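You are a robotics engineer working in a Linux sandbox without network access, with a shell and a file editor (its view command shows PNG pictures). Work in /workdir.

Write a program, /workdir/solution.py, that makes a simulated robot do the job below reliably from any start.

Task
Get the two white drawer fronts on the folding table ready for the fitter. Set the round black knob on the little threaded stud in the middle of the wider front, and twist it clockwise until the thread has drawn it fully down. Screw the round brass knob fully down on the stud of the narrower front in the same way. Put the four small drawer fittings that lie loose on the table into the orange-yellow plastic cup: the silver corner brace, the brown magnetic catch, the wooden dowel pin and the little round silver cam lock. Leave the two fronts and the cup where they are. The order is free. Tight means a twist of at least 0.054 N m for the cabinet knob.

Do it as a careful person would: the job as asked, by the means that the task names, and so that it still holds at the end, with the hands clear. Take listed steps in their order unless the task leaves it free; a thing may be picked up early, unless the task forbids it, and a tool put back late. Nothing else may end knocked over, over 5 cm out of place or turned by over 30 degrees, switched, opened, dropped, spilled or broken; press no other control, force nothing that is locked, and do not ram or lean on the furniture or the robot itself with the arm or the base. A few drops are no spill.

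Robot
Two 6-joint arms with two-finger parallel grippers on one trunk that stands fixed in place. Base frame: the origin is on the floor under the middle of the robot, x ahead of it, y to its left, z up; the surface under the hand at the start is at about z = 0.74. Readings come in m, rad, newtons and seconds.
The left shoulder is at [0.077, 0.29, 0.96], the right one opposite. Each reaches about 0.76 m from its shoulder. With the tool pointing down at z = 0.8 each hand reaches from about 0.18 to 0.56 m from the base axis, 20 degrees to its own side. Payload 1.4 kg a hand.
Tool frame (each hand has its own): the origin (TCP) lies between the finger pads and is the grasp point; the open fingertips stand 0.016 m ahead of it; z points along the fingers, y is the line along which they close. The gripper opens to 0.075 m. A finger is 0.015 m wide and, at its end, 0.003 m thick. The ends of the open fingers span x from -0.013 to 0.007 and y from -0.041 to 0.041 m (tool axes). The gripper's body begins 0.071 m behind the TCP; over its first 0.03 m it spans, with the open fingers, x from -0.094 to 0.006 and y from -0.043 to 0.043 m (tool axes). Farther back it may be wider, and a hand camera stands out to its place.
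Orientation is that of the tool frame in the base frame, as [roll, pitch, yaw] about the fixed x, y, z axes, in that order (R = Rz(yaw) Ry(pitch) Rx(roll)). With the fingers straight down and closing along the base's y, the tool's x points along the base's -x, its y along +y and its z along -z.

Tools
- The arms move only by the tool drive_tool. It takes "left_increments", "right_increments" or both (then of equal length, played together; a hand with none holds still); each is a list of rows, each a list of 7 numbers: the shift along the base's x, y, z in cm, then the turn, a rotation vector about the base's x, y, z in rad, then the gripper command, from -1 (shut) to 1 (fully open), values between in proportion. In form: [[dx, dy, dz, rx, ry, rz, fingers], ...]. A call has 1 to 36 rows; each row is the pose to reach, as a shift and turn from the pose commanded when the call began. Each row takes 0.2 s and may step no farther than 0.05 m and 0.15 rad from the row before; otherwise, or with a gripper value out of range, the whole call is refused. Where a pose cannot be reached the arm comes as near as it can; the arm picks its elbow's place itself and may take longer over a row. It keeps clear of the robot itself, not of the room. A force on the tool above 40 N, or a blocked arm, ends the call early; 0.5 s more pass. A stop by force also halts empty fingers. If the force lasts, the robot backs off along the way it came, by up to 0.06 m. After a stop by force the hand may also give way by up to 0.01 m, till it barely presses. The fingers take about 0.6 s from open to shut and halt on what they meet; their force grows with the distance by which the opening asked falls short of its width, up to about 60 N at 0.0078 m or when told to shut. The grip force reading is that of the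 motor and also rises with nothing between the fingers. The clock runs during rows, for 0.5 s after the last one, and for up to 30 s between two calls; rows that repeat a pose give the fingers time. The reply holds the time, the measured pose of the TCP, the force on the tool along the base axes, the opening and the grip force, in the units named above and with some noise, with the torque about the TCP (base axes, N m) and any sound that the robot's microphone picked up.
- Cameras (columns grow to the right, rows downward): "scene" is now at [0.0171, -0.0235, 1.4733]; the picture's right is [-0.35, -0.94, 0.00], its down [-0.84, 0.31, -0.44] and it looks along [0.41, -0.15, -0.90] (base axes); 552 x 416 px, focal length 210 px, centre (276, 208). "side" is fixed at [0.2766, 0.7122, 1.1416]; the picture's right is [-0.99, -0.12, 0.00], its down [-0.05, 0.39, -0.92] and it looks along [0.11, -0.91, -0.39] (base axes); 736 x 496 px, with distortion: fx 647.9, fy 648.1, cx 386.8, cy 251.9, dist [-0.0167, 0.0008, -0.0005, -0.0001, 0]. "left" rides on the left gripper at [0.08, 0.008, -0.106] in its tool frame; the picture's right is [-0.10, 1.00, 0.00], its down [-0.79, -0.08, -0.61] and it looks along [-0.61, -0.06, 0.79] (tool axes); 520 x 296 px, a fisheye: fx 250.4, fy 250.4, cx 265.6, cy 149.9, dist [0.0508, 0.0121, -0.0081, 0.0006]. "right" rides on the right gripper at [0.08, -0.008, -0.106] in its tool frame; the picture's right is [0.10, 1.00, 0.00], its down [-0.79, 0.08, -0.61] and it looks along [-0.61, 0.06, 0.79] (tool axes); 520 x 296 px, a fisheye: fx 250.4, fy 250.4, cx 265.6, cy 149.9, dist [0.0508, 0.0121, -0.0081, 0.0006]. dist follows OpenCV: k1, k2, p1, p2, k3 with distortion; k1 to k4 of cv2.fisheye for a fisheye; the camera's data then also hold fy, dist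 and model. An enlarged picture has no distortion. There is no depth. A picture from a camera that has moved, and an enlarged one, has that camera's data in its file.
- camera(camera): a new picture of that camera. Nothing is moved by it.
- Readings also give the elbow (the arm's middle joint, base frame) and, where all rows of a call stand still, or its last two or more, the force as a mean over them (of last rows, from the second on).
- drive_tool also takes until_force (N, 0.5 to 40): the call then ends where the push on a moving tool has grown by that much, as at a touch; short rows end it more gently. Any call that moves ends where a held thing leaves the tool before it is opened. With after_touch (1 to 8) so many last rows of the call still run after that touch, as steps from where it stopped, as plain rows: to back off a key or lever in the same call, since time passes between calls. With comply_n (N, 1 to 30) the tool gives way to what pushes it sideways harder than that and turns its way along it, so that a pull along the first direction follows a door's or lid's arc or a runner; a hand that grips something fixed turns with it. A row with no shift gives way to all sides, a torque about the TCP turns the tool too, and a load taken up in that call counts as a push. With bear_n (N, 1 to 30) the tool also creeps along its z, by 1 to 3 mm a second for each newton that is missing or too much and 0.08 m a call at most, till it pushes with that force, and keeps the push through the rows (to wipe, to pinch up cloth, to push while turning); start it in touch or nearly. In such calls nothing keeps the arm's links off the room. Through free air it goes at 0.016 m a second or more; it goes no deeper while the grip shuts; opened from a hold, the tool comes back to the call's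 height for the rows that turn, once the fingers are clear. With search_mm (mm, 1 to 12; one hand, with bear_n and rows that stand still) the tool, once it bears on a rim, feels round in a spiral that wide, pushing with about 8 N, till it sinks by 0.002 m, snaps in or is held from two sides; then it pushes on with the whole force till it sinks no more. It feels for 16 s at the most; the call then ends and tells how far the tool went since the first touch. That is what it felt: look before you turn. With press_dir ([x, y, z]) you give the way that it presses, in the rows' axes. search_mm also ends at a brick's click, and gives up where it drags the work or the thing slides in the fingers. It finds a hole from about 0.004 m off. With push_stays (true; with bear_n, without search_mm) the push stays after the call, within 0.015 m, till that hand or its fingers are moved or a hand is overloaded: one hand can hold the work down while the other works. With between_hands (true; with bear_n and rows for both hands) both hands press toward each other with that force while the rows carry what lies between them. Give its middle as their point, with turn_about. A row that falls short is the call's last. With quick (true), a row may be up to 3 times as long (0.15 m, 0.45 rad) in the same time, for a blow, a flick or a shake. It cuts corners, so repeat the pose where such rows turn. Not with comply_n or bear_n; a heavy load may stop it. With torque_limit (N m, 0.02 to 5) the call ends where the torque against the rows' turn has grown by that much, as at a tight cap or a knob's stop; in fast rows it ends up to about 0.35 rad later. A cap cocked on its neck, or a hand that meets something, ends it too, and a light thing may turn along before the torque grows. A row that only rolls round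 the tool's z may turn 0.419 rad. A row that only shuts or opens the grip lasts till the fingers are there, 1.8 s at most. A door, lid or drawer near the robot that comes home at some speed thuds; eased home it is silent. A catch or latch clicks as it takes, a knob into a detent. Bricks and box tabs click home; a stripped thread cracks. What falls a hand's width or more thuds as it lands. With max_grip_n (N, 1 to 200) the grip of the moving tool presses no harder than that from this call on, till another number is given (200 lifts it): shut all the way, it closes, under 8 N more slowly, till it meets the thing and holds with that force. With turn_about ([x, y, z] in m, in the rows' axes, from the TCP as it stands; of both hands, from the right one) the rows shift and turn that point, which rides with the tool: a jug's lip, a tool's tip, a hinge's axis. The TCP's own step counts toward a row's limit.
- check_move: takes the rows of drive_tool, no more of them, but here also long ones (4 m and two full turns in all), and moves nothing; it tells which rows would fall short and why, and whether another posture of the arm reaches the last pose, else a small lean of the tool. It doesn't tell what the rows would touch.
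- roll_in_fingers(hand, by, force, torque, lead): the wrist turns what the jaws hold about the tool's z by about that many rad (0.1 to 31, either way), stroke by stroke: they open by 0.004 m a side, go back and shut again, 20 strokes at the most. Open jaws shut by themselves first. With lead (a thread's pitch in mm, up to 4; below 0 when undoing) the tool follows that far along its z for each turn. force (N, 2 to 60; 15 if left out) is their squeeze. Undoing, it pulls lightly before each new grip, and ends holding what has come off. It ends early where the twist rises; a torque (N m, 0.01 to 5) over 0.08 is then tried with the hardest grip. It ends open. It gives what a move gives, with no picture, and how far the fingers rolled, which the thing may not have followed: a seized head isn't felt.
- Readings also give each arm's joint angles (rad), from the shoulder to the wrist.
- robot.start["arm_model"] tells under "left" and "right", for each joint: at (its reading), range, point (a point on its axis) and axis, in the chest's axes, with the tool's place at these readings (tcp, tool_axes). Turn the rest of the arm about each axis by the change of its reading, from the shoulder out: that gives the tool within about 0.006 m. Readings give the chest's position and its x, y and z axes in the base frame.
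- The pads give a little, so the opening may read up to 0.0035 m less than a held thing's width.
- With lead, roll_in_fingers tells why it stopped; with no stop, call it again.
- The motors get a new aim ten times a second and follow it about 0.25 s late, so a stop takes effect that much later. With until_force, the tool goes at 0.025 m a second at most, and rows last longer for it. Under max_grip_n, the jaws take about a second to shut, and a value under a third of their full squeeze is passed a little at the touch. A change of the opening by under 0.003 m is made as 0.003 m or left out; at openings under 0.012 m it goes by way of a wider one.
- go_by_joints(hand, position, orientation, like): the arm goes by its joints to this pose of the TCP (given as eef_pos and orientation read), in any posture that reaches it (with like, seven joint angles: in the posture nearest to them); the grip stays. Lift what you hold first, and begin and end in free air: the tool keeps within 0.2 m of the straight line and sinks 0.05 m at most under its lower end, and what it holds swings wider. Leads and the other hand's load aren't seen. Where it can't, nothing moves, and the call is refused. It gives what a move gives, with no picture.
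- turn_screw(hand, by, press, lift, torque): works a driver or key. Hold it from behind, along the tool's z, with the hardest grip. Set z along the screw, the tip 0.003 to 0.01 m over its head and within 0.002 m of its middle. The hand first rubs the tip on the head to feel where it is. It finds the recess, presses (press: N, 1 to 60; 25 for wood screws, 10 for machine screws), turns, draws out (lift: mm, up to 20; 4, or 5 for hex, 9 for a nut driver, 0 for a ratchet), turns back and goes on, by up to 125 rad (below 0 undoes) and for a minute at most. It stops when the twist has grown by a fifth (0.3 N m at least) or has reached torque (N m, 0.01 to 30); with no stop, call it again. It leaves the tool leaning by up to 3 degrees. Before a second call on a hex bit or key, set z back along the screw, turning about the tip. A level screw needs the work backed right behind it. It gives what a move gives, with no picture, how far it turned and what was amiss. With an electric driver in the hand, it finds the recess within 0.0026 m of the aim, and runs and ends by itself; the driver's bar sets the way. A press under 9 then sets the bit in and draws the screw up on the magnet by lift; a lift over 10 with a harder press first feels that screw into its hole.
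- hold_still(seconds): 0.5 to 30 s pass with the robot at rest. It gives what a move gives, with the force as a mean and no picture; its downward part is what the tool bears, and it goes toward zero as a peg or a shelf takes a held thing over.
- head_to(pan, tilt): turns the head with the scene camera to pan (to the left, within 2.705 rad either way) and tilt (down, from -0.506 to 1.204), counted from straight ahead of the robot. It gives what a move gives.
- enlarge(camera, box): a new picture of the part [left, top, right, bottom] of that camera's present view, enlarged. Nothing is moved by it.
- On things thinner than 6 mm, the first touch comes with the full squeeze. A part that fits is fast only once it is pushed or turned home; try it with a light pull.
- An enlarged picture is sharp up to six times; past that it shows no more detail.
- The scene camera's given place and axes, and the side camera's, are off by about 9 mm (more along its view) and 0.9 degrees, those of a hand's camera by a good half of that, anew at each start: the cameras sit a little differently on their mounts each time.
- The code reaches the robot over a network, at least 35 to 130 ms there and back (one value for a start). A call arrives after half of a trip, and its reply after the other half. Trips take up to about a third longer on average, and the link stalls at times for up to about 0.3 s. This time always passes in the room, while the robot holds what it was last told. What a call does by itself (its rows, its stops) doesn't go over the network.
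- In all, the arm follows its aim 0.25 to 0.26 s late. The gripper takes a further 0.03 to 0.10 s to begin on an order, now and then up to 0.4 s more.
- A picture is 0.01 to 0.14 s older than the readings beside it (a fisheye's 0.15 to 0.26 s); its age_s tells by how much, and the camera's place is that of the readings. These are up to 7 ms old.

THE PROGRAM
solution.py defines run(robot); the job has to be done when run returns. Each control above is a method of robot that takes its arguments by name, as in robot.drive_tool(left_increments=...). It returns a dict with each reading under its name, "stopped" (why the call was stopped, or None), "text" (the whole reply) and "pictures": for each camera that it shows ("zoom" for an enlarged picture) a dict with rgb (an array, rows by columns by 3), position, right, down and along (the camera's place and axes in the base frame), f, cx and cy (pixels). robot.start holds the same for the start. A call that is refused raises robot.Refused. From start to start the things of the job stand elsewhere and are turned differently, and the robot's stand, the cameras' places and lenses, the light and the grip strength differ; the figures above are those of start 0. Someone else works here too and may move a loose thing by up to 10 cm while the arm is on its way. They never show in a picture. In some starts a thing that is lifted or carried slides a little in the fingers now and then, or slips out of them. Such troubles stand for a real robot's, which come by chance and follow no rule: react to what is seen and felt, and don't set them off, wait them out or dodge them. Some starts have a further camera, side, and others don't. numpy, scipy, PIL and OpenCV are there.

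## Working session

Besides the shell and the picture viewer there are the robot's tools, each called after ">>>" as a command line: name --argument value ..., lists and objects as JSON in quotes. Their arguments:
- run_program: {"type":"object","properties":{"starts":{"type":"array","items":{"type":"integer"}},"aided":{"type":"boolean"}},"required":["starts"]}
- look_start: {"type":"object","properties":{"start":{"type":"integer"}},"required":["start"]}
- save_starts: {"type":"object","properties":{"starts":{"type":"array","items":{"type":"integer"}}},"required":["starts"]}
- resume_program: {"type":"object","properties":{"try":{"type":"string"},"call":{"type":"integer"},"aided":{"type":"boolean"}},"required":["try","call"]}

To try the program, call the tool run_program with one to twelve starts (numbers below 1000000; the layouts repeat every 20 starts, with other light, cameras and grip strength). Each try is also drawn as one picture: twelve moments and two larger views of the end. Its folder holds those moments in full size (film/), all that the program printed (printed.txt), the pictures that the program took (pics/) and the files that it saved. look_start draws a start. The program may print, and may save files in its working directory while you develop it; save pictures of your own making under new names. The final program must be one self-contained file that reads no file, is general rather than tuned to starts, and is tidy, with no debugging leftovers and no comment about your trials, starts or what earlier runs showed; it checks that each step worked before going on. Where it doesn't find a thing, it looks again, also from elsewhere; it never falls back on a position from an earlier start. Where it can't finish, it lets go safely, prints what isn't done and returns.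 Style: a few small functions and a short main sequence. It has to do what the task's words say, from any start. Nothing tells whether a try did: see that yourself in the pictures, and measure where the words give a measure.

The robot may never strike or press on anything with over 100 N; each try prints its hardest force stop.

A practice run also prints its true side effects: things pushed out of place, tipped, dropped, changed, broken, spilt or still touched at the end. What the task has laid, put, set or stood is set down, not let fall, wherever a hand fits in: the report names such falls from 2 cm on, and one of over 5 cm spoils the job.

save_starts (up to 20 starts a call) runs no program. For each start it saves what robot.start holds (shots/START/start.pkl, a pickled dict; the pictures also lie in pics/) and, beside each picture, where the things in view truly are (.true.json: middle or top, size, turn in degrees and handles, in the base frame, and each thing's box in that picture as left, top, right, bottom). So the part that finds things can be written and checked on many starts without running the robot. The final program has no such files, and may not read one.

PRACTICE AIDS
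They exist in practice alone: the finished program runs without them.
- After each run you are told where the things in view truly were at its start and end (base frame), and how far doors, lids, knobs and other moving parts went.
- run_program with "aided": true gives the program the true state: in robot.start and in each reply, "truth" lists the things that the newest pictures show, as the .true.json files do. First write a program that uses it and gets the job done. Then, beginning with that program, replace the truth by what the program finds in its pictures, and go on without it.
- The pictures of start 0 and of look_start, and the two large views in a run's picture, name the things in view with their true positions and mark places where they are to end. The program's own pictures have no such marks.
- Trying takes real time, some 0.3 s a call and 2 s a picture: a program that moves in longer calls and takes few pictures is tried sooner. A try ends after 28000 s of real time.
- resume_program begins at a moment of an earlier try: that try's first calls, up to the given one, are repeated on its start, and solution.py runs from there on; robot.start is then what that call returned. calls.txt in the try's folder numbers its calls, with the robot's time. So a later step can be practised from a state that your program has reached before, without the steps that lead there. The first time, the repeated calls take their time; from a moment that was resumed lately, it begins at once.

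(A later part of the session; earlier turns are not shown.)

```bash
cd /workdir && cat src/e_job.py
```

```text
# ---------------------------------------------------------------- the steps

def calibrate(arm, fronts):
    """Learn the arm's errors from views of both fronts, and the first time the camera's mount.

    The first views differ from one time to the next, in case something has spoilt them."""
    front, other = sorted(fronts, key=lambda front: norm(front.place - arm.foot))
    middle = at_height(front.place, FACE)
    short = middle + 0.14 * at_height(arm.foot - middle, 0)
    arm.doubt, variation = DOUBT, next(arm.variations)
    arm.grip(FULL_OPENING)
    arm.travel(short + 0.16 * UP, arm.facing(middle, 0.4 * variation, 0.25))
    arm.learn_errors(front, most_surprise=18)
    if not arm.knows_mount:
        across = front.yaw + np.pi / 2 + np.pi * np.round((arm.bearing(middle) - front.yaw) / np.pi - 0.5)
        axes = turn(across * UP) @ DOWN
        arm.move(middle - axes @ [-0.04, 0.03 * variation, 0.055], axes)
        arm.learn_mount()
        log('mount', arm.side, mm(arm.mount))  #dev
        arm.doubt = DOUBT
    for height, swing, lean in ((0.11, 0.8, 0), (0.11, -0.8, 0), (0.1, 0, 0), (0.16, 0, 0.45)):
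        arm.travel(short + height * UP, arm.facing(middle, swing, lean))
        arm.learn_errors(front, reach=24)
    arm.overlook(other.place)
    arm.learn_errors(other, (0.003, 0.03))
    arm.trusted, arm.knows_mount, arm.calibrated = arm.errors, True, True


def touch_down(arm, tcp, axes, deepest):
    """Sink to a pose and on till the hand is held up. Gives how far above the pose that is."""
    for depth in np.arange(0.001, deepest, 0.003):
        arm.move(tcp - depth * UP, axes, stride=0.003)
        height = arm.pose()[0][2] - tcp[2]
        state(arm, f'  down {mm(depth)} {mm(height)}')  #dev
        if height + depth > 0.0017:
            arm.bear(0.002 - height - depth)
            return height
    raise Trouble("the hand has touched nothing")


def holds(grasp):
    return grasp.width - 0.005 < grasp.arm.read("width") < grasp.width + 0.002


def check_held(grasp):
    if not holds(grasp):
        raise Trouble("it is not in the fingers")


def close_on(grasp):
    grasp.arm.grip(0, max_grip_n=GRIP_FORCE)
    state(grasp.arm, '  gripped')  #dev
    check_held(grasp)


def let_go(arm, room):
    arm.load = None
    arm.grip(min(arm.read("width") + room, FULL_OPENING))


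def pick_low(grasp):
    """Take a thing with the fingertips on what it lies on."""
    arm = grasp.arm
    arm.grip(grasp.opening)
    for height, go in ((HOVER, arm.travel), (0.03, arm.move)):
        go(grasp.above(height), grasp.axes)
        view = arm.look(LOOK_BOX)
        keep(grasp.thing.name, view, arm.robot)  #dev
        grasp.adjust_to(spot(view, grasp.thing))
    arm.settle(grasp.above(STRAIGHT_DOWN), grasp.axes, within=0.0015)
    height = touch_down(arm, grasp.tcp, grasp.axes, 0.016)
    if height > 0.014:
        raise Trouble("the fingertips do not get down beside it")
    sight = grasp.thing.middle - view.place
    grasp.adjust_to(replace(grasp.thing, place=grasp.thing.place + sight * height / sight[2]))
    log('  touch', mm(height), 'lean', dg(np.arccos(-grasp.axes[2, 2])), 'off', mm(grasp.tcp - arm.pose()[0]))  #dev
    if norm(grasp.tcp - arm.pose()[0]) > 0.0035:
        arm.move(grasp.tcp + 0.008 * UP, grasp.axes)
        touch_down(arm, grasp.tcp, grasp.axes, 0.008)
    arm.bear(abs(grasp.axes[2, 1]) * (grasp.opening - grasp.width) / 2)    # a hand that leans aside sinks as it shuts
    close_on(grasp)


def lift(grasp):
    """Go up from a pose the way the hand came."""
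    for height in (STRAIGHT_DOWN, HOVER) if grasp.slanted else ():
        grasp.arm.move(grasp.above(height), grasp.axes)
    grasp.arm.rise()


def set_down(grasp):
    """Put what the hand holds down at a pose, and let it go."""
    arm = grasp.arm
    arm.rise()
    arm.travel(grasp.above(HOVER), grasp.axes)
    arm.move(grasp.above(0.025), grasp.axes)
    touch_down(arm, grasp.tcp, grasp.axes, 0.016)
    arm.look(); tell(arm.robot, grasp.tcp, '  touched'); state(arm, '  touched')  #dev
    let_go(arm, 0.016)
    arm.look(); tell(arm.robot, grasp.tcp, '  opened')  #dev
    arm.move(grasp.above(0.04), grasp.axes)
    arm.rise()


def lower(arm, z):
    """Sink in short steps to a height, or till the hand or its load rests on something."""
    height, stalls = arm.pose()[0][2] - z, 0
    while stalls < 5 and height > 0.002 + 0.005 * stalls:
        arm.bear(0.004)
        before, height = height, arm.pose()[0][2] - z
        stalls = stalls + 1 if before - height < 0.001 else 0
        state(arm, f'  in cup {mm(arm.pose()[0] - arm.goal)}')  #dev


def put_in_cup(job, name):
    cup = job.things["cup"]
    grasp = job.take(job.look_at(name), job.arms, fitting_grasps, cup)
    arm = grasp.arm
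    release = plan_release(grasp, cup, job.fronts, job.filled)
    back = 0.1 * max(np.arccos(-release.axes[2, 2]) - 0.3, 0) * unit(arm.foot - release.tcp)
    arm.travel(arm.above(release.tcp + back, release.axes), release.axes)
    view = arm.look()
    keep('cup', view, arm.robot)  #dev
    check_held(grasp)
    place, _ = fit_round(view, spot(view, cup, 0.04, 0.25), np.eye(3), (0.01, 0.01, 0.006, 0, 0))
    if abs(place[2] - TABLE) > 0.016:
        raise Trouble("the cup is not where it was")
    release = plan_release(grasp, Thing("cup", place), job.fronts, job.filled)
    log('  release lean', dg(np.arccos(-release.axes[2, 2])), 'low', mm((release.tcp + grasp.held() @ release.axes.T)[:, 2].min() - place[2]), 'cup', mm(place), mm(cup.place), 'room', mm(abs(Thing('cup', place).distance(release.tcp + hand_points(grasp.width + RELEASE_ROOM) @ release.axes.T)).min()))  #dev
    arm.move(release.tcp + CUP_ENTRY * UP, release.axes)
    arm.settle(release.tcp + 0.045 * UP, release.axes, within=0.002)
    arm.goal = release.tcp  #dev
    lower(arm, release.tcp[2])
    put = arm.pose()[0] + underside(grasp.held() @ release.axes.T) - place
    if put[2] > 0.042:
        raise Trouble("the hand does not get into the cup")
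    arm.look(); tell(arm.robot, place, '  ')  #dev
    let_go(arm, RELEASE_ROOM)
    job.filled.append(put)
    arm.move(release.tcp + CUP_ENTRY * UP, release.axes)
    arm.rise()
    del job.things[name]


def see_knob(arm, knob, reach=0.006):
    """A standing knob just under the hand."""
    view = arm.look(NEAR_BOX)
    keep(knob.name, view, arm.robot)  #dev
    foot, _ = fit_round(view, spot(view, knob, reach), np.eye(3), (0.005, 0.005, 0.004, 0.008, 0.008))
    if foot[2] < knob.place[2] - 0.011:
        raise Trouble("it does not stand on its foot")
    return Thing(knob.name, foot)


def pick_knob(grasp):
    """Take a standing knob by its head, on the tool's axis."""
    arm = grasp.arm
    arm.grip(grasp.opening)
    arm.travel(grasp.tcp + HOVER * UP, grasp.axes)
    grasp.adjust_to(spot(arm.look(LOOK_BOX), grasp.thing))
    arm.move(grasp.tcp + 0.02 * UP, grasp.axes)
    grasp.adjust_to(see_knob(arm, grasp.thing))
    arm.settle(grasp.tcp, grasp.axes)
    grasp.adjust_to(see_knob(arm, grasp.thing))
    if norm((grasp.tcp - arm.pose()[0]) * [1, 1, 0.4]) > 0.0012:
        arm.settle(grasp.tcp, grasp.axes)
    close_on(grasp)


def fetch(job, name, screwer):
    """The knob, standing handy for the screwing arm.

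    One that has fallen over, is too far, or was tried in vain close by the stand is first stood on its front."""
    front = job.things[FRONT_OF[name]]
    for arms in (job.arms, *[[screwer]] * 5):
        knob = job.look_at(name)
        hemmed_in = job.failures[name] and STAND.outside(knob.place) < 0.075
        if not knob.tilt and not hemmed_in and norm((knob.place - screwer.foot)[:2]) < 0.475:
            return knob
        grasp = job.take(knob, arms, fetching_grasps, front)
        grasp.arm.overlook(front.place)
        landing = plan_landing(grasp, grasp.arm.learn_errors(front, LOOSE), screwer, job.things)
        log('  landing', mm(landing.thing.place), dg(landing.thing.tilt), 'z', dg(landing.axes[:2, 2]))  #dev
        check_held(grasp)
        set_down(landing)
        grasp.arm.look(); tell(job.robot, landing.thing.place, '  landed')  #dev
        job.things[name] = landing.thing
    raise Trouble("it does not get to stand")


def twist(arm, pivot, angle, lead=LEAD, step=0.08, **options):
    """Turn the hand about an upright axis, clockwise if the angle is above 0. Gives how far it has turned."""
    tcp, axes = arm.pose()
    angles = angle * np.append(np.linspace(0, 1, int(abs(angle) / step) + 2)[1:], 1)
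    arm.follow(arm.path_through([(pivot + turn(-a * UP) @ (tcp - pivot) - a * lead * UP, turn(-a * UP) @ axes)
                                 for a in angles]), **options)
    short = turn_vector(arm.pose()[1] @ axes.T @ turn(angle * UP))[2]
    return angle - (short if short > -1 else short + 2 * np.pi)


def held_knob(grasp, view):
    """The foot and the upright axis of the knob in the fingers."""
    check_held(grasp)
    tcp, axes = grasp.arm.pose()
    knob = spot(view, Thing(grasp.thing.name, tcp + axes @ [0, 0, KNOB_GRIP]), 0.007)
    foot, knob_axes = fit_round(view, knob, axes @ DOWN, (0.004, 0.002, 0.004, 0.015, 0.1))
    log('  in hand', mm((foot - tcp) @ axes), dg((axes.T @ knob_axes)[:2, 2]), 'tcp', mm(tcp))  #dev
    return foot, knob_axes[:, 2]


def set_on_stud(grasp, front, swing):
    """Stand the held knob upright on its stud. Gives the stud's place."""
    arm, above = grasp.arm, at_height(front.place, FACE + 0.075)
    arm.travel(above, arm.facing(above, swing))
    stud = arm.learn_errors(front, LOOSE).place + front.size * UP
    arm.settle(stud + 0.062 * UP, arm.facing(stud, swing), within=0.001)
    view = arm.look(NEAR_BOX)
    keep('stud', view, arm.robot, pose=arm.pose())  #dev
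    tell(arm.robot, stud, f'  stud {mm(stud)}')  #dev
    stud = spot(view, Thing("stud", stud), 0.004, 0.2).place
    foot, upright = held_knob(grasp, view)
    for _ in range(5):
        tcp, axes = arm.pose()
        righting = turn(np.cross(upright, UP))
        tcp, axes = stud + STUD_HEIGHT * UP + righting @ (tcp - foot), righting @ axes
        arm.settle(tcp + 0.005 * UP, axes, within=0.0005)
        foot, upright = held_knob(grasp, arm.look(NEAR_BOX))
        tell(arm.robot, stud, f'  over {mm(foot - stud)}')  #dev
        if norm((foot - stud)[:2]) < 0.0015:
            touch_down(arm, tcp, axes, 0.008)
            check_held(grasp)
            return stud
    raise Trouble("the knob does not stay over the stud")


def see_on_stud(arm, name, front):
    """The front, the foot of the knob on its stud and the gap between them."""
    front = arm.learn_errors(front, LOOSE)
    foot = see_knob(arm, Thing(name, at_height(front.place, FACE + STUD_HEIGHT / 2)), 0.012).place
    gap = foot[2] - front.place[2] - front.size[2]
    tell(arm.robot, foot, f'  gap {mm(gap)} foot {mm(foot)} front {mm(front.place)} {dg(front.yaw)}')  #dev
    return Thing(front.name, at_height(foot, TABLE), front.yaw), foot, gap


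def swing_back(arm, swing):
    """Let the knob go and swing the hand back round it."""
    arm.grip(KNOB_OPENING)
    tcp, axes = arm.pose()
    back = arm.facing(tcp).T @ axes
    twist(arm, tcp, np.arctan2(-back[1, 0], back[0, 0]) - swing, lead=0, step=0.12)


def tighten(arm, front, foot, room):
    """Turn in small steps till the front turns along or the fingers slip: either takes well over the twist asked.

    Gives whether the knob is tight, and how far the hand has turned."""
    before, turned, torques = arm.learn_errors(front, LOOSE).yaw, 0.0, [0.0] * 8
    for _ in range(int(room / FINE_TURN)):
        turned += twist(arm, foot, FINE_TURN)
        along = before - arm.learn_errors(front, LOOSE).yaw
        torques.append(arm.read("wrist_torque")[2])
        tell(arm.robot, foot, f'    fine {turned:.2f} along {dg(along)} T {arm.read("wrist_torque")} F {arm.read("force")}')  #dev
        if along > (0.022 if torques[-1] > 0.18 else 0.04) or torques[-1] > MOST_TORQUE:
            return True, turned
    return np.median(torques[-8:]) > SLIP_TORQUE, turned


def stroke_on(job, grasp, front, stroke):
    """Grip the knob and turn it by a stroke at most, the last bit finely. Gives whether it is tight."""
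    arm, name, foot, tight = grasp.arm, grasp.thing.name, grasp.thing.place, False
    arm.settle(grasp.tcp, grasp.axes, within=0.0007)
    close_on(grasp)
    arm.bear(PRESS)
    coarse = min(stroke, job.to_turn[name] - 0.15)
    turned = twist(arm, foot, coarse, torque_limit=0.05) if coarse > 0.1 else 0
    job.to_turn[name] -= turned
    state(arm, f'  stroke {turned:.2f}')  #dev
    if turned < stroke - 0.1 and job.to_turn[name] < 1.5:
        tight, turned = tighten(arm, front, foot, min(stroke - turned, 1.0))
        job.to_turn[name] -= turned
    arm.bear(-PRESS)
    return tight


def run_down(job, arm, name, swings):
    """Turn the knob on its stud, stroke by stroke, till it is tight and is seen to be seated."""
    front, stroke = job.things[FRONT_OF[name]], swings[0] - swings[1] - 0.05
    for _ in range(int(18 / stroke) + 2):
        swing_back(arm, swings[0])
        front, foot, gap = see_on_stud(arm, name, front)
        log('  to turn', round(job.to_turn[name], 2), round(gap / LEAD, 2))  #dev
        if gap < job.to_turn[name] * LEAD - 0.0035:
            del job.to_turn[name]
            raise Trouble("the thread has not taken")
        job.to_turn[name] = np.clip(job.to_turn[name], gap / LEAD - 1.8, gap / LEAD + 1.5)
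        if stroke_on(job, upright_grasp(arm, Thing(name, foot), swings[0], KNOB_OPENING), front, stroke):
            arm.grip(KNOB_OPENING)
            front, _, gap = see_on_stud(arm, name, front)
            if gap < 0.003:
                return
    raise Trouble("the knob does not get tight")


def screw_on(job, name):
    front = job.things[FRONT_OF[name]]
    stud = at_height(front.place, FACE)
    arm = job.nearest_arm(stud)
    swings = swing_range(arm, stud)
    if name in job.to_turn and norm((job.things[name].place - stud)[:2]) < 0.02:
        arm.grip(KNOB_OPENING)
        for height, go in ((0.1, arm.travel), (0.055, arm.move)):
            go(stud + height * UP, arm.facing(stud, swings[0]))
    else:
        grasp = job.take(fetch(job, name, arm), [arm], screwing_grasps, front)
        log('  swings', swings)  #dev
        stud = set_on_stud(grasp, front, swings[0])
        arm.bear(PRESS)
        arm.load, job.things[name], job.to_turn[name] = None, Thing(name, stud), STUD_HEIGHT / LEAD
        arm.look(NEAR_BOX); tell(arm.robot, stud, '  pressed'); state(arm, '  pressed')  #dev
        job.to_turn[name] -= twist(arm, stud, swings[0] - swings[1] - 0.1)
        arm.look(NEAR_BOX); tell(arm.robot, stud, '  turned'); state(arm, '  turned')  #dev
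        arm.bear(-PRESS)
    run_down(job, arm, name, swings)
    arm.rise()


def withdraw(arm):
    """Put back what the hand still holds, open it and take it out of the way."""
    with suppress(Trouble, arm.robot.Refused):
        if arm.load and holds(arm.load):
            set_down(arm.load)
    arm.errors, arm.calibrated = arm.trusted, False
    with suppress(Trouble, arm.robot.Refused):
        let_go(arm, 0.016)
        arm.park()


class Job:
    """What is known of the table, and what is left to do."""

    def __init__(self, robot):
        self.robot, self.arms = robot, [Arm(robot, "left"), Arm(robot, "right")]
        self.to_do, self.failures = [*FITTINGS, *FRONT_OF], Counter()
        self.things, self.fronts, self.first_views = {}, [], []
        self.lifted, self.missed = [], []  # things as they lay when they were taken, or tried in vain
        self.filled = []                   # where in the cup fittings were put
        self.to_turn = {}                  # for each knob on its stud, how far it should still turn

    def at_hand(self):
        """What is in sight and not done, in order; what has failed twice waits for the others."""
        names = [name for name in (*FITTINGS, *FRONT_OF) if name in self.things and name in (*FITTINGS, *self.to_do)]
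        names = [name for name in names if self.failures[name] < TRIES]
        return sorted(names, key=lambda name: self.failures[name] // 2)

    def missing(self):
        return [name for name in self.to_do if name not in self.things and self.failures[name] < TRIES]

    def ready(self, arm):
        """Get the other arm out of the way, and this one calibrated."""
        for other in self.arms:
            if other is not arm:
                other.park()
        if not arm.calibrated:
            calibrate(arm, self.fronts)
        return arm

    def nearest_arm(self, place):
        return self.ready(min(self.arms, key=lambda arm: norm(place - arm.foot)))

    def look_at(self, name):
        """A thing as last seen or, if it has been handled and so may have fallen, as a hand camera shows it now."""
        thing = self.things[name]
        if not self.failures[name] and all(other.name != name for other in self.lifted):
            return thing
        arm = self.nearest_arm(thing.place)
        arm.overlook(thing.place, CRUISE)
        view = mute_fronts(arm.look(LOOK_BOX), self.fronts)
        keep('look ' + name, view, self.robot)  #dev
        if in_cup(view, thing, self.things["cup"]):
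            return thing
        found = [pair for tilt in postures(name) for pair in candidates([view], name, [thing.place], 0.04, 1, tilt)]
        log('  look', name, [(round(s, 2), *mm(t.place).round().astype(int).tolist(), round(np.degrees(t.yaw)), round(np.degrees(t.tilt))) for s, t in found]); tell(self.robot, thing.place, '   ')  #dev
        score, seen = max(found, key=lambda pair: pair[0], default=(0, thing))
        if score < 0.33:
            self.missed.append(thing)
            raise Trouble("it is not where it was")
        if score > 0.55:
            self.missed = [other for other in self.missed if other.name != name]
        return resting(view, seen, self.fronts)

    def take(self, thing, arms, grasps, goal):
        """Pick a thing up, with the arm and the grasp that best take it to a goal. Gives the grasp."""
        grasp = plan_grasp(arms, grasps, thing, goal.place, self.things)
        if not grasp.arm.calibrated:
            self.ready(grasp.arm)
            return self.take(thing, arms, grasps, goal)
        log('  grasp', grasp.arm.side, mm(grasp.tcp), 'z', dg(grasp.axes[:2, 2]), 'y', dg(grasp.axes[:, 1]), mm(grasp.opening), 'tilt', dg(thing.tilt), 'slanted' * grasp.slanted)  #dev
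        self.ready(grasp.arm)
        self.missed.append(thing)
        (pick_knob if grasps is screwing_grasps else pick_low)(grasp)
        self.lifted.append(self.missed.pop())
        grasp.arm.load = grasp
        lift(grasp)
        check_held(grasp)
        return grasp

    def doubt(self, thing):
        """What tells against a match: it was tried in vain, or it was there before the real thing was moved."""
        def here(others):
            return [other for other in others if other.name == thing.name and norm(other.place - thing.place) < 0.03]

        moved = thing.tilt or any(other.name == thing.name for other in self.lifted)
        if moved and not here(self.lifted + self.missed):
            return max(refine(self.first_views, thing, 0.008, yaw_step(thing))[0] - 0.3, 0)
        return 0.12 * len(here(self.missed))

    def search(self, views, names, spots):
        """Add the named things that these views show to the known ones, the clearest first."""
        found = []
        for name in names:
            may_have_fallen = name in self.to_do and self.failures[name]
            for tilt in postures(name) if may_have_fallen else [0]:
                for score, thing in candidates(views, name, spots, 0.05, 8, tilt):
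                    view = best_view(views, thing.place)
                    thing = resting(view, thing, self.fronts)
                    near = any(norm((thing.place - arm.foot)[:2]) < 0.72 for arm in self.arms)
                    if name == "cup" or near and not in_cup(view, thing, self.things["cup"]):
                        found.append((score - self.doubt(thing), thing))
        for score, thing in sorted(found, key=lambda pair: -pair[0]):
            least = 0.42 - 0.035 * min(self.failures[thing.name], 2)
            least = least if thing.name in self.to_do else SURE_SCORES.get(thing.name, 0.42)
            if score > least and all(other.distance(thing.middle) > 0.004 for other in self.things.values()):
                self.things.setdefault(thing.name, thing)
        for name in names: log('  found', name, [(round(s, 2), *mm(t.place).round().astype(int).tolist(), round(np.degrees(t.yaw)), *([f't{np.degrees(t.tilt):.0f}'] if t.tilt else []), *('*' if t is self.things.get(name) else '')) for s, t in sorted(found, key=lambda p: -p[0]) if t.name == name][:4])  #dev

    def survey(self, pan):
        """Find with the head camera what is on the table, and so also that the fittings done have left it."""
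        for arm in self.arms:
            arm.park()
        self.fronts, tiles, middle = head_views(self.robot, pan)
        self.things, self.first_views = {front.name: front for front in self.fronts}, self.first_views or tiles
        spots = grid(middle, 0.09, (7, 9))
        self.search(tiles, ["cup"], spots)
        if "cup" not in self.things:
            raise Trouble("the cup is not in sight")
        self.search(tiles, [*FITTINGS, *FRONT_OF], spots)
        for name in self.to_turn:
            self.things.setdefault(name, Thing(name, at_height(self.things[FRONT_OF[name]].place, FACE)))

    def look_closer(self):
        """Look for what is missing with the hand cameras: where it was last taken, round the cup and the fronts.

        What is not found so is to be looked at once more where it was last tried."""
        lost = {thing.name: thing for thing in self.lifted if thing.name in self.missing()}
        for thing, arm in product((*lost.values(), self.things["cup"], *self.fronts), self.arms):
            if self.missing() and abs(arm.bearing(thing.place)) < 1.1:
                self.ready(arm).overlook(thing.place)
                view = mute_fronts(arm.look(), self.fronts)
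                keep('closer', view, arm.robot)  #dev
                self.search([view], self.missing(), grid(thing.place, 0.09, (5, 5)))
        self.things.update({thing.name: thing for thing in self.missed if thing.name in self.missing()})
        self.failures.update(self.missing())


def run(robot):
    robot = Spy(robot); t0 = time.time()  #dev
    job = Job(robot)
    for pan in (0, 0, 0.15, -0.15) * 4:
        name = "survey"
        try:
            job.survey(pan)
            job.look_closer()
            if not job.at_hand() and not job.missing():
                break
            for name in job.at_hand():
                log('==', name, robot.n, round(time.time() - t0), max(a.reading['time'] for a in job.arms))  #dev
                (put_in_cup if name in FITTINGS else screw_on)(job, name)
                job.to_do = [other for other in job.to_do if other != name]
        except (Trouble, ValueError, cv2.error, robot.Refused) as trouble:
            print(f"{name}: {trouble}")
            log('TROUBLE', name, trouble, robot.n)  #dev
            job.failures[name] += 1
            for arm in job.arms:
                withdraw(arm)
        finally:  #dev
            dump(robot)  #dev
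    for arm in job.arms:
        withdraw(arm)
    print(f"Not done: {', '.join(job.to_do)}." if job.to_do else "Done.")
    log('END', job.to_do, round(time.time() - t0))  #dev
```

```bash
cd /workdir && cat src/a_core.py src/b_arm.py
```

```text
"""Put four drawer fittings into the cup and screw two knobs onto their drawer fronts.

The head camera finds the things by their outlines. Each arm learns the errors of its readings from the edges of the
two fronts, and guides every grasp and release by its own camera. A knob is stood on its stud and turned down stroke
by stroke till it is seen to be seated and is tight. After a step that fails, the hands withdraw and the table is
surveyed anew. Lengths are in m and angles in rad, in the base frame unless said otherwise.
"""
import copy
from collections import Counter
from contextlib import suppress
from dataclasses import dataclass, replace
from functools import lru_cache
from itertools import cycle, product

import cv2
import numpy as np
from scipy import ndimage
from scipy.optimize import least_squares
from scipy.spatial.transform import Rotation

TABLE = 0.74
FACE = TABLE + 0.019                       # top of a drawer front
UP = np.array([0.0, 0.0, 1.0])
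DOWN = np.diag([-1.0, 1.0, -1.0])          # tool axes with the fingers straight down

# The things
FITTINGS = ("dowel", "cam lock", "catch", "brace")
FRONT_OF = {"black knob": "wide front", "brass knob": "narrow front"}
SIZES = {"wide front": (0.28, 0.17, 0.019), "narrow front": (0.28, 0.12, 0.019), "cup": (0.108, 0.108, 0.061),
         "black knob": (0.032, 0.032, 0.029), "brass knob": (0.032, 0.032, 0.029),
         "catch": (0.044, 0.016, 0.013), "dowel": (0.04, 0.0095, 0.01), "cam lock": (0.015, 0.015, 0.012),
         "brace": (0.04, 0.016, 0.024), "stud": (0.004, 0.004, 0.008), "stand": (0.33, 0.9, 0.12)}
BEVELS = np.array([0.0018, 0.0018, 0.0003])    # by how much a front's flat face is smaller than the front
CUP_FLOOR_RADIUS = 0.037
KNOB_WIDTH, STUD_HEIGHT = SIZES["black knob"][0], SIZES["stud"][2]
LEAD = 0.004 / (2 * np.pi)                 # the thread draws a knob down by this for each radian
LOOSE = (0.015, 0.1)                       # the play (m, rad) of a front that may have been pushed

# The hand (tool frame), and parts of its camera's view
FULL_OPENING = 0.075
TIP_CORNERS = np.array([[0.006, 0.0, 0.016], [-0.008, 0.0, 0.016]])    # of the fingertips
TIP = TIP_CORNERS[0]                       # the one on the camera's side
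CAMERA = np.array([0.08, 0.0, -0.106])
WIDE_BOX, LOOK_BOX = [80, 0, 440, 230], [156, 0, 376, 200]
NEAR_BOX, TIPS_BOX = [186, 50, 346, 210], [166, 30, 366, 230]

# The work
TRIES = 6                                  # for each thing
CRUISE = TABLE + 0.125                     # the TCP's height on its way from place to place
HOVER = 0.08                               # height above a grasp from which the hand camera looks
STRAIGHT_DOWN = 0.016                      # height above a grasp from which the hand feels its way down
CUP_ENTRY = 0.07                           # height above a release from which the hand sinks into the cup
LEANS = (-0.7, 0.9)                        # within these the gripper and its camera stay clear of the table
GRIP_FORCE = 25
RELEASE_ROOM = 0.01                        # the fingers open by this in the cup
KNOB_GRIP = 0.03                           # the TCP above the foot of a held knob
KNOB_OPENING = 0.052                       # between two strokes
PRESS = 0.004                              # lowering the aim by this presses with about 2 N
FINE_TURN = 0.06                           # a step in tightening
SLIP_TORQUE, MOST_TORQUE = 0.26, 0.45      # as read, with the wrist's friction: the fingers slip; turn no harder


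class Trouble(Exception):
    """A step did not work."""


# ---------------------------------------------------------------- geometry

def turn(vector):
    return cv2.Rodrigues(np.array(vector, float))[0]


def turn_vector(matrix):
    return Rotation.from_matrix(matrix).as_rotvec()


def norm(vectors):
    return np.linalg.norm(vectors, axis=-1)


def unit(vectors):
    return vectors / norm(vectors)[..., None]


def at_height(point, z):
    return np.array([point[0], point[1], z])


def twist_about(pivot, point):
    """Shift and turn at a point for small turns about the base axes through a pivot."""
    return np.vstack([np.cross(np.eye(3), point - pivot).T, np.eye(3)])


class View:
    """An enlarged (pinhole) picture with the pose of its camera."""

    def __init__(self, picture):
        self.rgb = picture["rgb"].astype(np.float32)
        self.free = np.ones(self.rgb.shape[:2], np.float32)    # how much edges count: not at all on the hand
        self.f = picture["f"]
        self.centre = np.array([picture["cx"], picture["cy"]]) - 0.5
        self.place = np.array(picture["position"], float)
        self.axes = turn(turn_vector(np.column_stack([picture[k] for k in ("right", "down", "along")])))

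    def nudge(self, twist):
        self.place, self.axes = self.place + twist[:3], turn(twist[3:]) @ self.axes

    def pixels(self, points, twist=np.zeros(6)):
        local = (points - self.place - twist[:3]) @ turn(twist[3:]) @ self.axes
        return local[..., :2] / np.maximum(local[..., 2:], 1e-3) * self.f + self.centre

    def on_level(self, pixels, z):
        rays = np.insert((np.asarray(pixels) - self.centre) / self.f, 2, 1.0, axis=-1) @ self.axes.T
        return self.place + rays * (z - self.place[2]) / rays[..., 2:]


def sample(image, pixels):
    return ndimage.map_coordinates(image, [pixels[..., 1], pixels[..., 0]], order=1, output=np.float32)


def peak_offsets(response, offsets):
    """Where each row of a response peaks, to a fraction of a step, and how high."""
    rows, k = np.arange(len(response)), response[:, 1:-1].argmax(1) + 1
    before, top, after = (response[rows, k + i] for i in (-1, 0, 1))
    fraction = np.clip(0.5 * (before - after) / np.minimum(before - 2 * top + after, -1e-9), -1, 1)
    return offsets[k] + fraction * (offsets[1] - offsets[0]), top


# ---------------------------------------------------------------- the fronts as landmarks

@dataclass
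class Thing:
    """Something on the table: the middle of its underside, the direction of its length and its tilt about that."""
    name: str
    place: np.ndarray
    yaw: float = 0.0
    tilt: float = 0.0

    @property
    def size(self):
        return abs(turn([self.tilt, 0, 0])) @ SIZES[self.name]

    @property
    def middle(self):
        return self.place + self.size * UP / 2

    @property
    def round(self):
        return np.isclose(*self.size[:2])

    def shifted(self, change):
        return Thing(self.name, self.place + [change[0], change[1], 0], self.yaw + change[2])

    def to_world(self, points):
        return np.asarray(points) @ turn(self.yaw * UP).T + self.place

    def outside(self, points):
        """How far points lie outside the thing's sides, seen from above."""
        return (abs((points - self.place) @ turn(self.yaw * UP)) - self.size / 2)[..., :2].max(-1)

    def distance(self, points):
        """From points to the thing's box, or to the cup's wall; below 0 within."""
        local = (points - self.place) @ turn(self.yaw * UP)
        if self.name != "cup":
            gaps = np.where(UP, local - self.size, abs(local) - self.size / 2)
            return norm(np.maximum(gaps, 0)) + np.minimum(gaps.max(-1), 0)
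        wall = np.array([self.size[0] / 2 - CUP_FLOOR_RADIUS, self.size[2]])
        section = np.stack([norm(local[..., :2]) - CUP_FLOOR_RADIUS, local[..., 2]], -1)
        away = section - np.clip(section @ wall / (wall @ wall), 0, 1)[..., None] * wall
        return np.where((away[..., 0] < 0) & (local[..., 2] < wall[1]), -norm(away), norm(away))


def rim(fronts):
    """Points along the edges of the fronts' faces, and the edges' directions (anticlockwise)."""
    unit_corners = np.array([[-0.5, -0.5, 1], [0.5, -0.5, 1], [0.5, 0.5, 1], [-0.5, 0.5, 1]])
    corners = np.array([front.to_world(unit_corners * (front.size - BEVELS)) for front in fronts])
    sides = (np.roll(corners, -1, 1) - corners).reshape(-1, 1, 3)
    points = corners.reshape(-1, 1, 3) + np.linspace(0.04, 0.96, 40)[:, None] * sides
    return points.reshape(-1, 3), np.repeat(unit(sides[:, 0]), 40, 0)


def white_edges(view, points, directions, reach, twist):
    """Where the white face ends near these rim points: pixels, outward normals and which were seen.

    The lower edge of a front's side is told from the upper one by the dimmer white within it."""
    pixels = view.pixels(points, twist)
    along = unit(view.pixels(points + 1e-3 * directions, twist) - pixels)
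    normals = np.column_stack([-along[:, 1], along[:, 0]])
    half_side = np.maximum(((view.pixels(points - (FACE - TABLE) / 2 * UP, twist) - pixels) * normals).sum(1), 4)
    offsets = np.arange(-reach - 3, reach + 3.1, 0.5)
    lines = pixels[:, None] + offsets[:, None] * normals[:, None]
    white, within = (sample(view.rgb.min(2), at) for at in (lines, lines - (half_side[:, None] * normals)[:, None]))
    free = ndimage.minimum_filter1d(sample(view.free, lines), 13, axis=1) > 0.99
    drop = -ndimage.gaussian_filter1d(white, 1.6, axis=1, order=1) * free
    response = drop * white * within ** 2 / (white.max(1)[:, None] + 1) ** 4
    shifts, heights = peak_offsets(response[:, 5:-5], offsets[5:-5])
    return pixels + shifts[:, None] * normals, normals, (heights > 0.012) & free[:, len(offsets) // 2]


def fit_fronts(view, fronts, camera_play, front_play, reach=36):
    """Move the camera and the fronts, each within its play (m, rad), till the edges agree with the picture.

    Gives the camera's twist, its covariance and the fronts as moved."""
    spread = np.concatenate([np.repeat(camera_play, 3), np.tile(np.repeat(front_play, [2, 1]), len(fronts))])
    changes = np.zeros(len(spread))

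    def moved(trial):
        return [front.shifted(change) for front, change in zip(fronts, trial[6:].reshape(-1, 3))]

    def misfit(trial):
        gaps = ((view.pixels(rim(moved(trial))[0], trial[:6]) - edges) * normals).sum(1)
        return np.append(gaps[seen], trial / spread)

    for search in np.geomspace(reach, 3, 6):
        edges, normals, seen = white_edges(view, *rim(moved(changes)), search, changes[:6])
        fit = least_squares(misfit, changes, loss="cauchy", f_scale=max(search / 6, 0.7), x_scale=spread, xtol=1e-4)
        changes = fit.x
    in_sight = (sample(view.free, view.pixels(rim(moved(changes))[0], changes[:6])) > 0.99).sum()
    if (abs(fit.fun[:seen.sum()]) < 1.2).sum() < max(0.65 * in_sight, 20):
        raise Trouble("the front's edges are not where they were")
    return changes[:6], np.linalg.inv(fit.jac.T @ fit.jac + np.diag(spread ** -2.0))[:6, :6], moved(changes)


def fingertip_pixels(view, expected):
    """The two dark fingertips against a white front, near where they are expected."""
    grey, tips = view.rgb.mean(2), []
    across = unit(expected[1] - expected[0])
    ahead = np.array([across[1], -across[0]])
    steps = np.arange(-80, 80, 0.25)
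    for guess in expected:
        grid = guess + steps[:, None, None] * ahead + steps[None, :, None] * across
        patch = sample(grey, np.clip(grid, 0, len(grey) - 1))
        dark, light = np.percentile(patch, [1, 75])
        labels, _ = ndimage.label(patch < (dark + light) / 2)
        if dark > 0.6 * light or not labels[0].any():
            raise Trouble("the fingertips do not stand out")
        finger = labels == np.bincount(labels[0][labels[0] > 0]).argmax()
        end = np.nonzero(finger.any(1))[0].max()
        if not 30 < end < len(steps) - 5 or finger[end - 20].sum() > 100:
            raise Trouble("the fingertips do not stand out")
        tips.append(guess + steps[end] * ahead + steps[finger[end - 20]].mean() * across)
    return np.array(tips)


# ---------------------------------------------------------------- an arm

HOME_ANGLES = np.array([0.3, 0.7, 0.0, 1.5, 0.8, 1.57, 0.0])
STICK = np.array([0.0025, 0.01, 0.0, 0.0048, 0.003, 0.005, 0.005])     # each joint's lag under its friction
# The errors of the readings: joint offsets, shift and turn of the foot, turn of the camera.
DOUBT = np.diag(np.repeat([0.025, 0.04, 0.02, 0.006, 0.005], [4, 3, 3, 3, 3]) ** 2)
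LONGEST_SPAN = 0.508                       # from the shoulder to the wrist's first joint


def eased(steps):
    """Shares of a way that is so many full steps long, begun and ended gently."""
    speeds = np.array([0.5, *np.ones(int(steps)), 0.55, 0.3, 0.12] if steps > 0.3 else [0.6, 0.4, 0])
    return np.cumsum(speeds) / speeds.sum()


class Arm:
    """One arm. Poses are true ones: the readings plus the errors learnt from the hand camera."""

    def __init__(self, robot, side):
        self.robot, self.side, self.reading = robot, side, robot.start
        self.model = {key: np.array(value, float) for key, value in robot.start["arm_model"][side].items()}
        self.model["axis"] /= np.maximum(norm(self.model["axis"]), 0.5)[:, None]
        self.model["tool_axes"] = turn(turn_vector(self.model["tool_axes"].T))
        self.chest = np.array(robot.start["chest position"])
        self.foot = self.chest + self.model["point"][0]
        self.opening = FULL_OPENING
        self.load = None                   # the grasp with which it has taken something
        self.knows_mount = self.calibrated = False
        self.lead = np.zeros(7)            # how far each joint's aim lies ahead of it
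        self.mount = np.zeros(3)           # shift of the camera on the hand (tool frame)
        self.errors, self.doubt = np.zeros(len(DOUBT)), DOUBT
        self.trusted = self.errors         # the errors as of the last whole calibration
        self.variations = cycle((0, 1, -1))

    def read(self, name):
        return np.array(self.reading[f"{self.side}_{name}"], float)

    def kinematics(self, angles):
        """Tool position, tool axes and Jacobian at these joint angles."""
        axes, origin, hinges, pivots = np.eye(3), self.chest, [], []
        for hinge, pivot, change in zip(self.model["axis"], self.model["point"], angles - self.model["at"]):
            hinges.append(axes @ hinge)
            pivots.append(axes @ pivot + origin)
            axes = axes @ turn(hinge * change)
            origin = pivots[-1] - axes @ pivot
        tcp = axes @ self.model["tcp"] + origin
        return tcp, axes @ self.model["tool_axes"], np.hstack([np.cross(hinges, tcp - pivots), hinges]).T

    def error_map(self, tcp, axes, jacobian, point, camera=False):
        """How the errors shift and turn a point of the hand."""
        joints = np.vstack([jacobian[:3] + np.cross(jacobian[3:].T, point - tcp).T, jacobian[3:]])
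        on_mount = twist_about(tcp + axes @ TIP, point) @ axes
        return np.hstack([joints, np.eye(6, 3), twist_about(self.foot, point), camera * on_mount])

    def errors_at(self, point, camera=False):
        return self.error_map(*self.kinematics(self.read("joint angles")), point, camera)

    def pose(self):
        tcp = self.read("eef_pos")
        twist = self.errors_at(tcp) @ self.errors
        return tcp + twist[:3], turn(twist[3:]) @ Rotation.from_euler("xyz", self.read("orientation")).as_matrix()

    def angles_for(self, tcp, axes, start=None, spare=0.0):
        """Joint angles that reach a pose, with this share of room to spare; None if there are none."""
        room = np.array([0.05, 0.05, 0.0, 0.36, 0.02, 0.05, 0.03]) + spare * np.array([1, 1, 0, 2, 1, 1, 1]) / 10
        low, high = self.model["range"][:, 0] + room, self.model["range"][:, 1] - room
        angles, weights = HOME_ANGLES if start is None else start, np.repeat([1.0, 0.2], 3)
        for _ in range(16):
            at, now, jacobian = self.kinematics(angles)
            twist = self.error_map(at, now, jacobian, at) @ self.errors
            miss = np.append(tcp - at - twist[:3], turn_vector(turn(-twist[3:]) @ axes @ now.T)) * weights
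            if norm(miss) < 1e-4:
                return angles
            jacobian = jacobian * weights[:, None]
            step = jacobian.T @ np.linalg.solve(jacobian @ jacobian.T + 2e-5 * np.eye(6), miss)
            angles = np.clip(angles + np.clip(step, -0.6, 0.6), low, high)
        return None

    def reaches(self, tcp, axes, spare=0.5):
        return self.angles_for(tcp, axes, spare=spare) is not None

    def span(self, tcp, axes):
        """From the shoulder to the wrist's first joint."""
        wrist = tcp + axes @ [-0.044, 0, -0.2405] - self.foot
        return np.hypot(norm(wrist[..., :2]) - 0.02, wrist[..., 2] - 0.041)

    def path_through(self, poses):
        path = [self.read("joint angles")]
        for tcp, axes in poses:
            path.append(self.angles_for(tcp, axes, path[-1]))
            if path[-1] is None:
                raise Trouble("out of reach")
        return path[1:]

    def drive(self, twists, **options):
        """Play shifts and turns, counted from the present aim. Gives why the call was stopped, or None."""
        grip = 2 * self.opening / FULL_OPENING - 1
        rows = [[*map(float, twist * np.repeat([100, 1], 3)), float(grip)] for twist in twists]
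        self.reading = self.robot.drive_tool(**{f"{self.side}_increments": rows}, **options)
        if self.reading["stopped"]:
            self.lead = np.zeros(7)
        return self.reading["stopped"]

    def follow(self, path, **options):
        """Go through joint angles, aiming each joint ahead by what its friction holds it back."""
        for piece in np.array_split(np.array(path), (len(path) - 1) // 36 + 1):
            last = self.read("joint angles")
            tcp, axes, _ = self.kinematics(last + self.lead)
            twists = []
            for angles in piece:
                self.lead = np.clip(self.lead + np.clip(4 * (angles - last), -STICK, STICK), -STICK, STICK)
                at, now, _ = self.kinematics(angles + self.lead)
                twists.append(np.append(at - tcp, turn_vector(now @ axes.T)))
                last = angles
            if self.drive(twists, **options):
                break
        return self.reading["stopped"]

    def move(self, tcp, axes=None, stride=0.025):
        """Go straight to a pose."""
        at, now = self.pose()
        turning = np.zeros(3) if axes is None else turn_vector(axes @ now.T)
        bend = abs(self.path_through([(tcp, turn(turning) @ now)])[0] - self.read("joint angles")).max()
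        shares = eased(max(norm(tcp - at) / stride, norm(turning) / 0.1, bend / 0.1))
        if self.follow(self.path_through([(at + s * (tcp - at), turn(s * turning) @ now) for s in shares])):
            raise Trouble(self.reading["stopped"])
        if norm(self.pose()[0] - tcp) > 0.025:
            raise Trouble("the hand does not get to its place")

    def bear(self, depth):
        """Lower the aim, so that the soft arm presses on what it touches; below 0 it eases off."""
        self.drive([np.append(-share * depth * UP, [0, 0, 0]) for share in (0.5, 1, 1)])

    def travel(self, tcp, axes):
        """Go by the joints to a pose in free air."""
        start, goal = self.read("joint angles"), self.angles_for(tcp, axes)
        if goal is None:
            raise Trouble("out of reach")
        speed = np.max([abs(self.kinematics(angles)[2] @ (goal - start)).reshape(2, 3) for angles in (start, goal)], 0)
        if self.follow(start + np.outer(eased((norm(speed) / [0.033, 0.11]).max()), goal - start)):
            raise Trouble(self.reading["stopped"])

    def settle(self, tcp, axes, within=0.0006):
        """Reach a pose closely, each joint arriving the way it turns when the hand sinks.

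        Where the joints stick is partly chance, so it tries again and again, and gets less choosy."""
        self.move(tcp, axes)
        goal = self.path_through([(tcp, axes)])[0]
        rising = np.linalg.pinv(self.kinematics(goal)[2])[:, 2]
        back = np.where(rising < -0.15, -1, 1) * (STICK + 0.006) * (STICK > 0)
        for tries in range(9):
            aim = self.read("joint angles") + (goal - self.path_through([self.pose()])[0]) * (0.6 if tries else 1)
            self.follow([aim + share * back for share in (0.6, 1, 1, 0.6, 0.3, 0.1, 0, 0)])
            at, now = self.pose()
            if max(norm((at - tcp) * [1, 1, 0.4]), norm(turn_vector(now @ axes.T)) / 15) < within * (1 + tries / 4):
                break
        log('    settled', tries + 1, mm(at - tcp), mm(turn_vector(now @ axes.T)))  #dev

    def grip(self, opening, **options):
        self.opening = opening
        self.drive([np.zeros(6)] * 3, **options)
        return float(self.read("width"))

    def come_to_rest(self):
        for _ in range(5):
            before, self.reading = self.read("joint angles"), self.robot.hold_still(seconds=0.5)
            log('    rest', abs(self.read("joint angles") - before).max().round(4)) if abs(self.read("joint angles") - before).max() > 0.004 else 0  #dev
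            if abs(self.read("joint angles") - before).max() < 0.008:
                break

    def look(self, box=WIDE_BOX):
        """A picture from the hand camera, with its true pose and the hand masked out."""
        self.come_to_rest()
        view = View(self.robot.enlarge(camera=self.side, box=box)["pictures"]["zoom"])
        tcp, axes = self.pose()
        view.meta = dict(side=self.side, q=self.read('joint angles'), errors=self.errors, mount=self.mount, raw=(view.place, view.axes), pose=(tcp, axes), w=self.read('width'), F=self.read('force'), n=self.robot.n)  #dev
        view.nudge(self.errors_at(view.place, camera=True) @ self.errors + np.append(axes @ self.mount, [0, 0, 0]))
        half = self.read("width") / 2
        finger = np.array([[x, half + y, z] for xs, ys, z in (((0.009, -0.014), (-0.002, 0.006), 0.018),
                                                              ((0.012, -0.1), (-0.004, 0.033), -0.06))
                           for x in xs for y in ys])
        body = np.array([[x, y, z] for x in (0.015, -0.1) for y in (-0.08, 0.08) for z in (-0.06, -0.12)])
        for solid in (finger, finger * [1, -1, 1], body):
            cv2.fillConvexPoly(view.free, cv2.convexHull(view.pixels(tcp + solid @ axes.T).astype(np.int32)), 0)
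        return view

    def learn_mount(self):
        """Find the camera's place on the hand from the open fingertips, seen against a front."""
        view = self.look(TIPS_BOX)
        keep("mount", view, self.robot)  #dev
        tcp, axes = self.pose()
        tips = tcp + (TIP + np.outer([-1, 1], [0, self.read("width") / 2 + 0.0014, 0])) @ axes.T
        seen = fingertip_pixels(view, view.pixels(tips))
        fit = least_squares(lambda shift: (view.pixels(tips - shift) - seen).ravel(), np.zeros(3), x_scale=0.001)
        if norm(fit.x) > 0.028 or abs(fit.fun).max() > 5:
            raise Trouble("the fingertips are not where they should be")
        self.mount = self.mount + axes.T @ fit.x

    def learn_errors(self, front, front_play=(0.001, 0.004), reach=36, most_surprise=100):
        """Look at a front and update the errors by it (a Kalman step). Gives the front as seen."""
        view = self.look()
        keep('calib', view, self.robot, q=self.read('joint angles'), front=(front.name, front.place, front.yaw))  #dev
        twist, noise, (front,) = fit_fronts(view, [front], (0.03, 0.08), front_play, reach)
        effect = self.errors_at(view.place, camera=True)
        play = 0.003 ** 2 * effect[:, :7] @ effect[:, :7].T + np.diag(np.repeat([0.0004, 0.002], 3) ** 2)
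        weights = np.linalg.inv(effect @ self.doubt @ effect.T + noise + play)
        log('   surprise', round(twist @ weights @ twist, 1))  #dev
        if twist @ weights @ twist > most_surprise:
            raise Trouble("the front is not where it was")
        gain = self.doubt @ effect.T @ weights
        self.errors = self.errors + gain @ twist
        self.doubt = self.doubt - gain @ effect @ self.doubt
        rest = twist - effect @ gain @ twist
        log('   learn', mm(twist[:3]), dg(twist[3:]), 'rest', mm(rest[:3]), dg(rest[3:]))  #dev
        return Thing(front.name, view.place + (front.place - view.place - rest[:3]) @ turn(rest[3:]),
                     front.yaw - rest[5])

    def bearing(self, point):
        return np.arctan2(point[1] - self.foot[1], point[0] - self.foot[0])

    def facing(self, point, swing=0.0, lean=0.0):
        """Tool axes at a point: the fingers lean away from the shoulder and are swung about themselves."""
        return turn(self.bearing(point) * UP) @ turn([0, -lean, 0]) @ turn(swing * UP) @ DOWN

    def above(self, tcp, axes):
        """The place over a pose, or as near as the arm gets, where the hand is clear of all on the table."""
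        places = [at_height(tcp + share * (self.foot - tcp), CRUISE) for share in (0, 0.03, 0.06, 0.1)]
        return next((place for place in places if self.reaches(place, axes)), places[-1])

    def overlook(self, point, z=TABLE + 0.17):
        """Go to where the hand camera overlooks the table round a point."""
        towards = at_height(point - self.foot, 0)
        distance = norm(towards)
        tcp = at_height(self.foot + unit(towards) * np.clip(0.86 * distance, 0.25, 0.5), z)
        self.travel(tcp, self.facing(point, 0, np.clip(1.7 * (distance - 0.3), 0, 0.6)))

    def rise(self):
        tcp, axes = self.pose()
        if tcp[2] < CRUISE - 0.01:
            self.move(self.above(tcp, axes), axes)

    def park(self):
        """Go up and aside, out of the head camera's view of the table."""
        rest = at_height(self.foot + [0.19, 0.17 * np.sign(self.foot[1]), 0], TABLE + 0.23)
        if norm(self.pose()[0] - rest) > 0.03:
            try:
                self.rise()
            except Trouble:
                self.bear(-0.06)
            self.travel(rest, DOWN)
```

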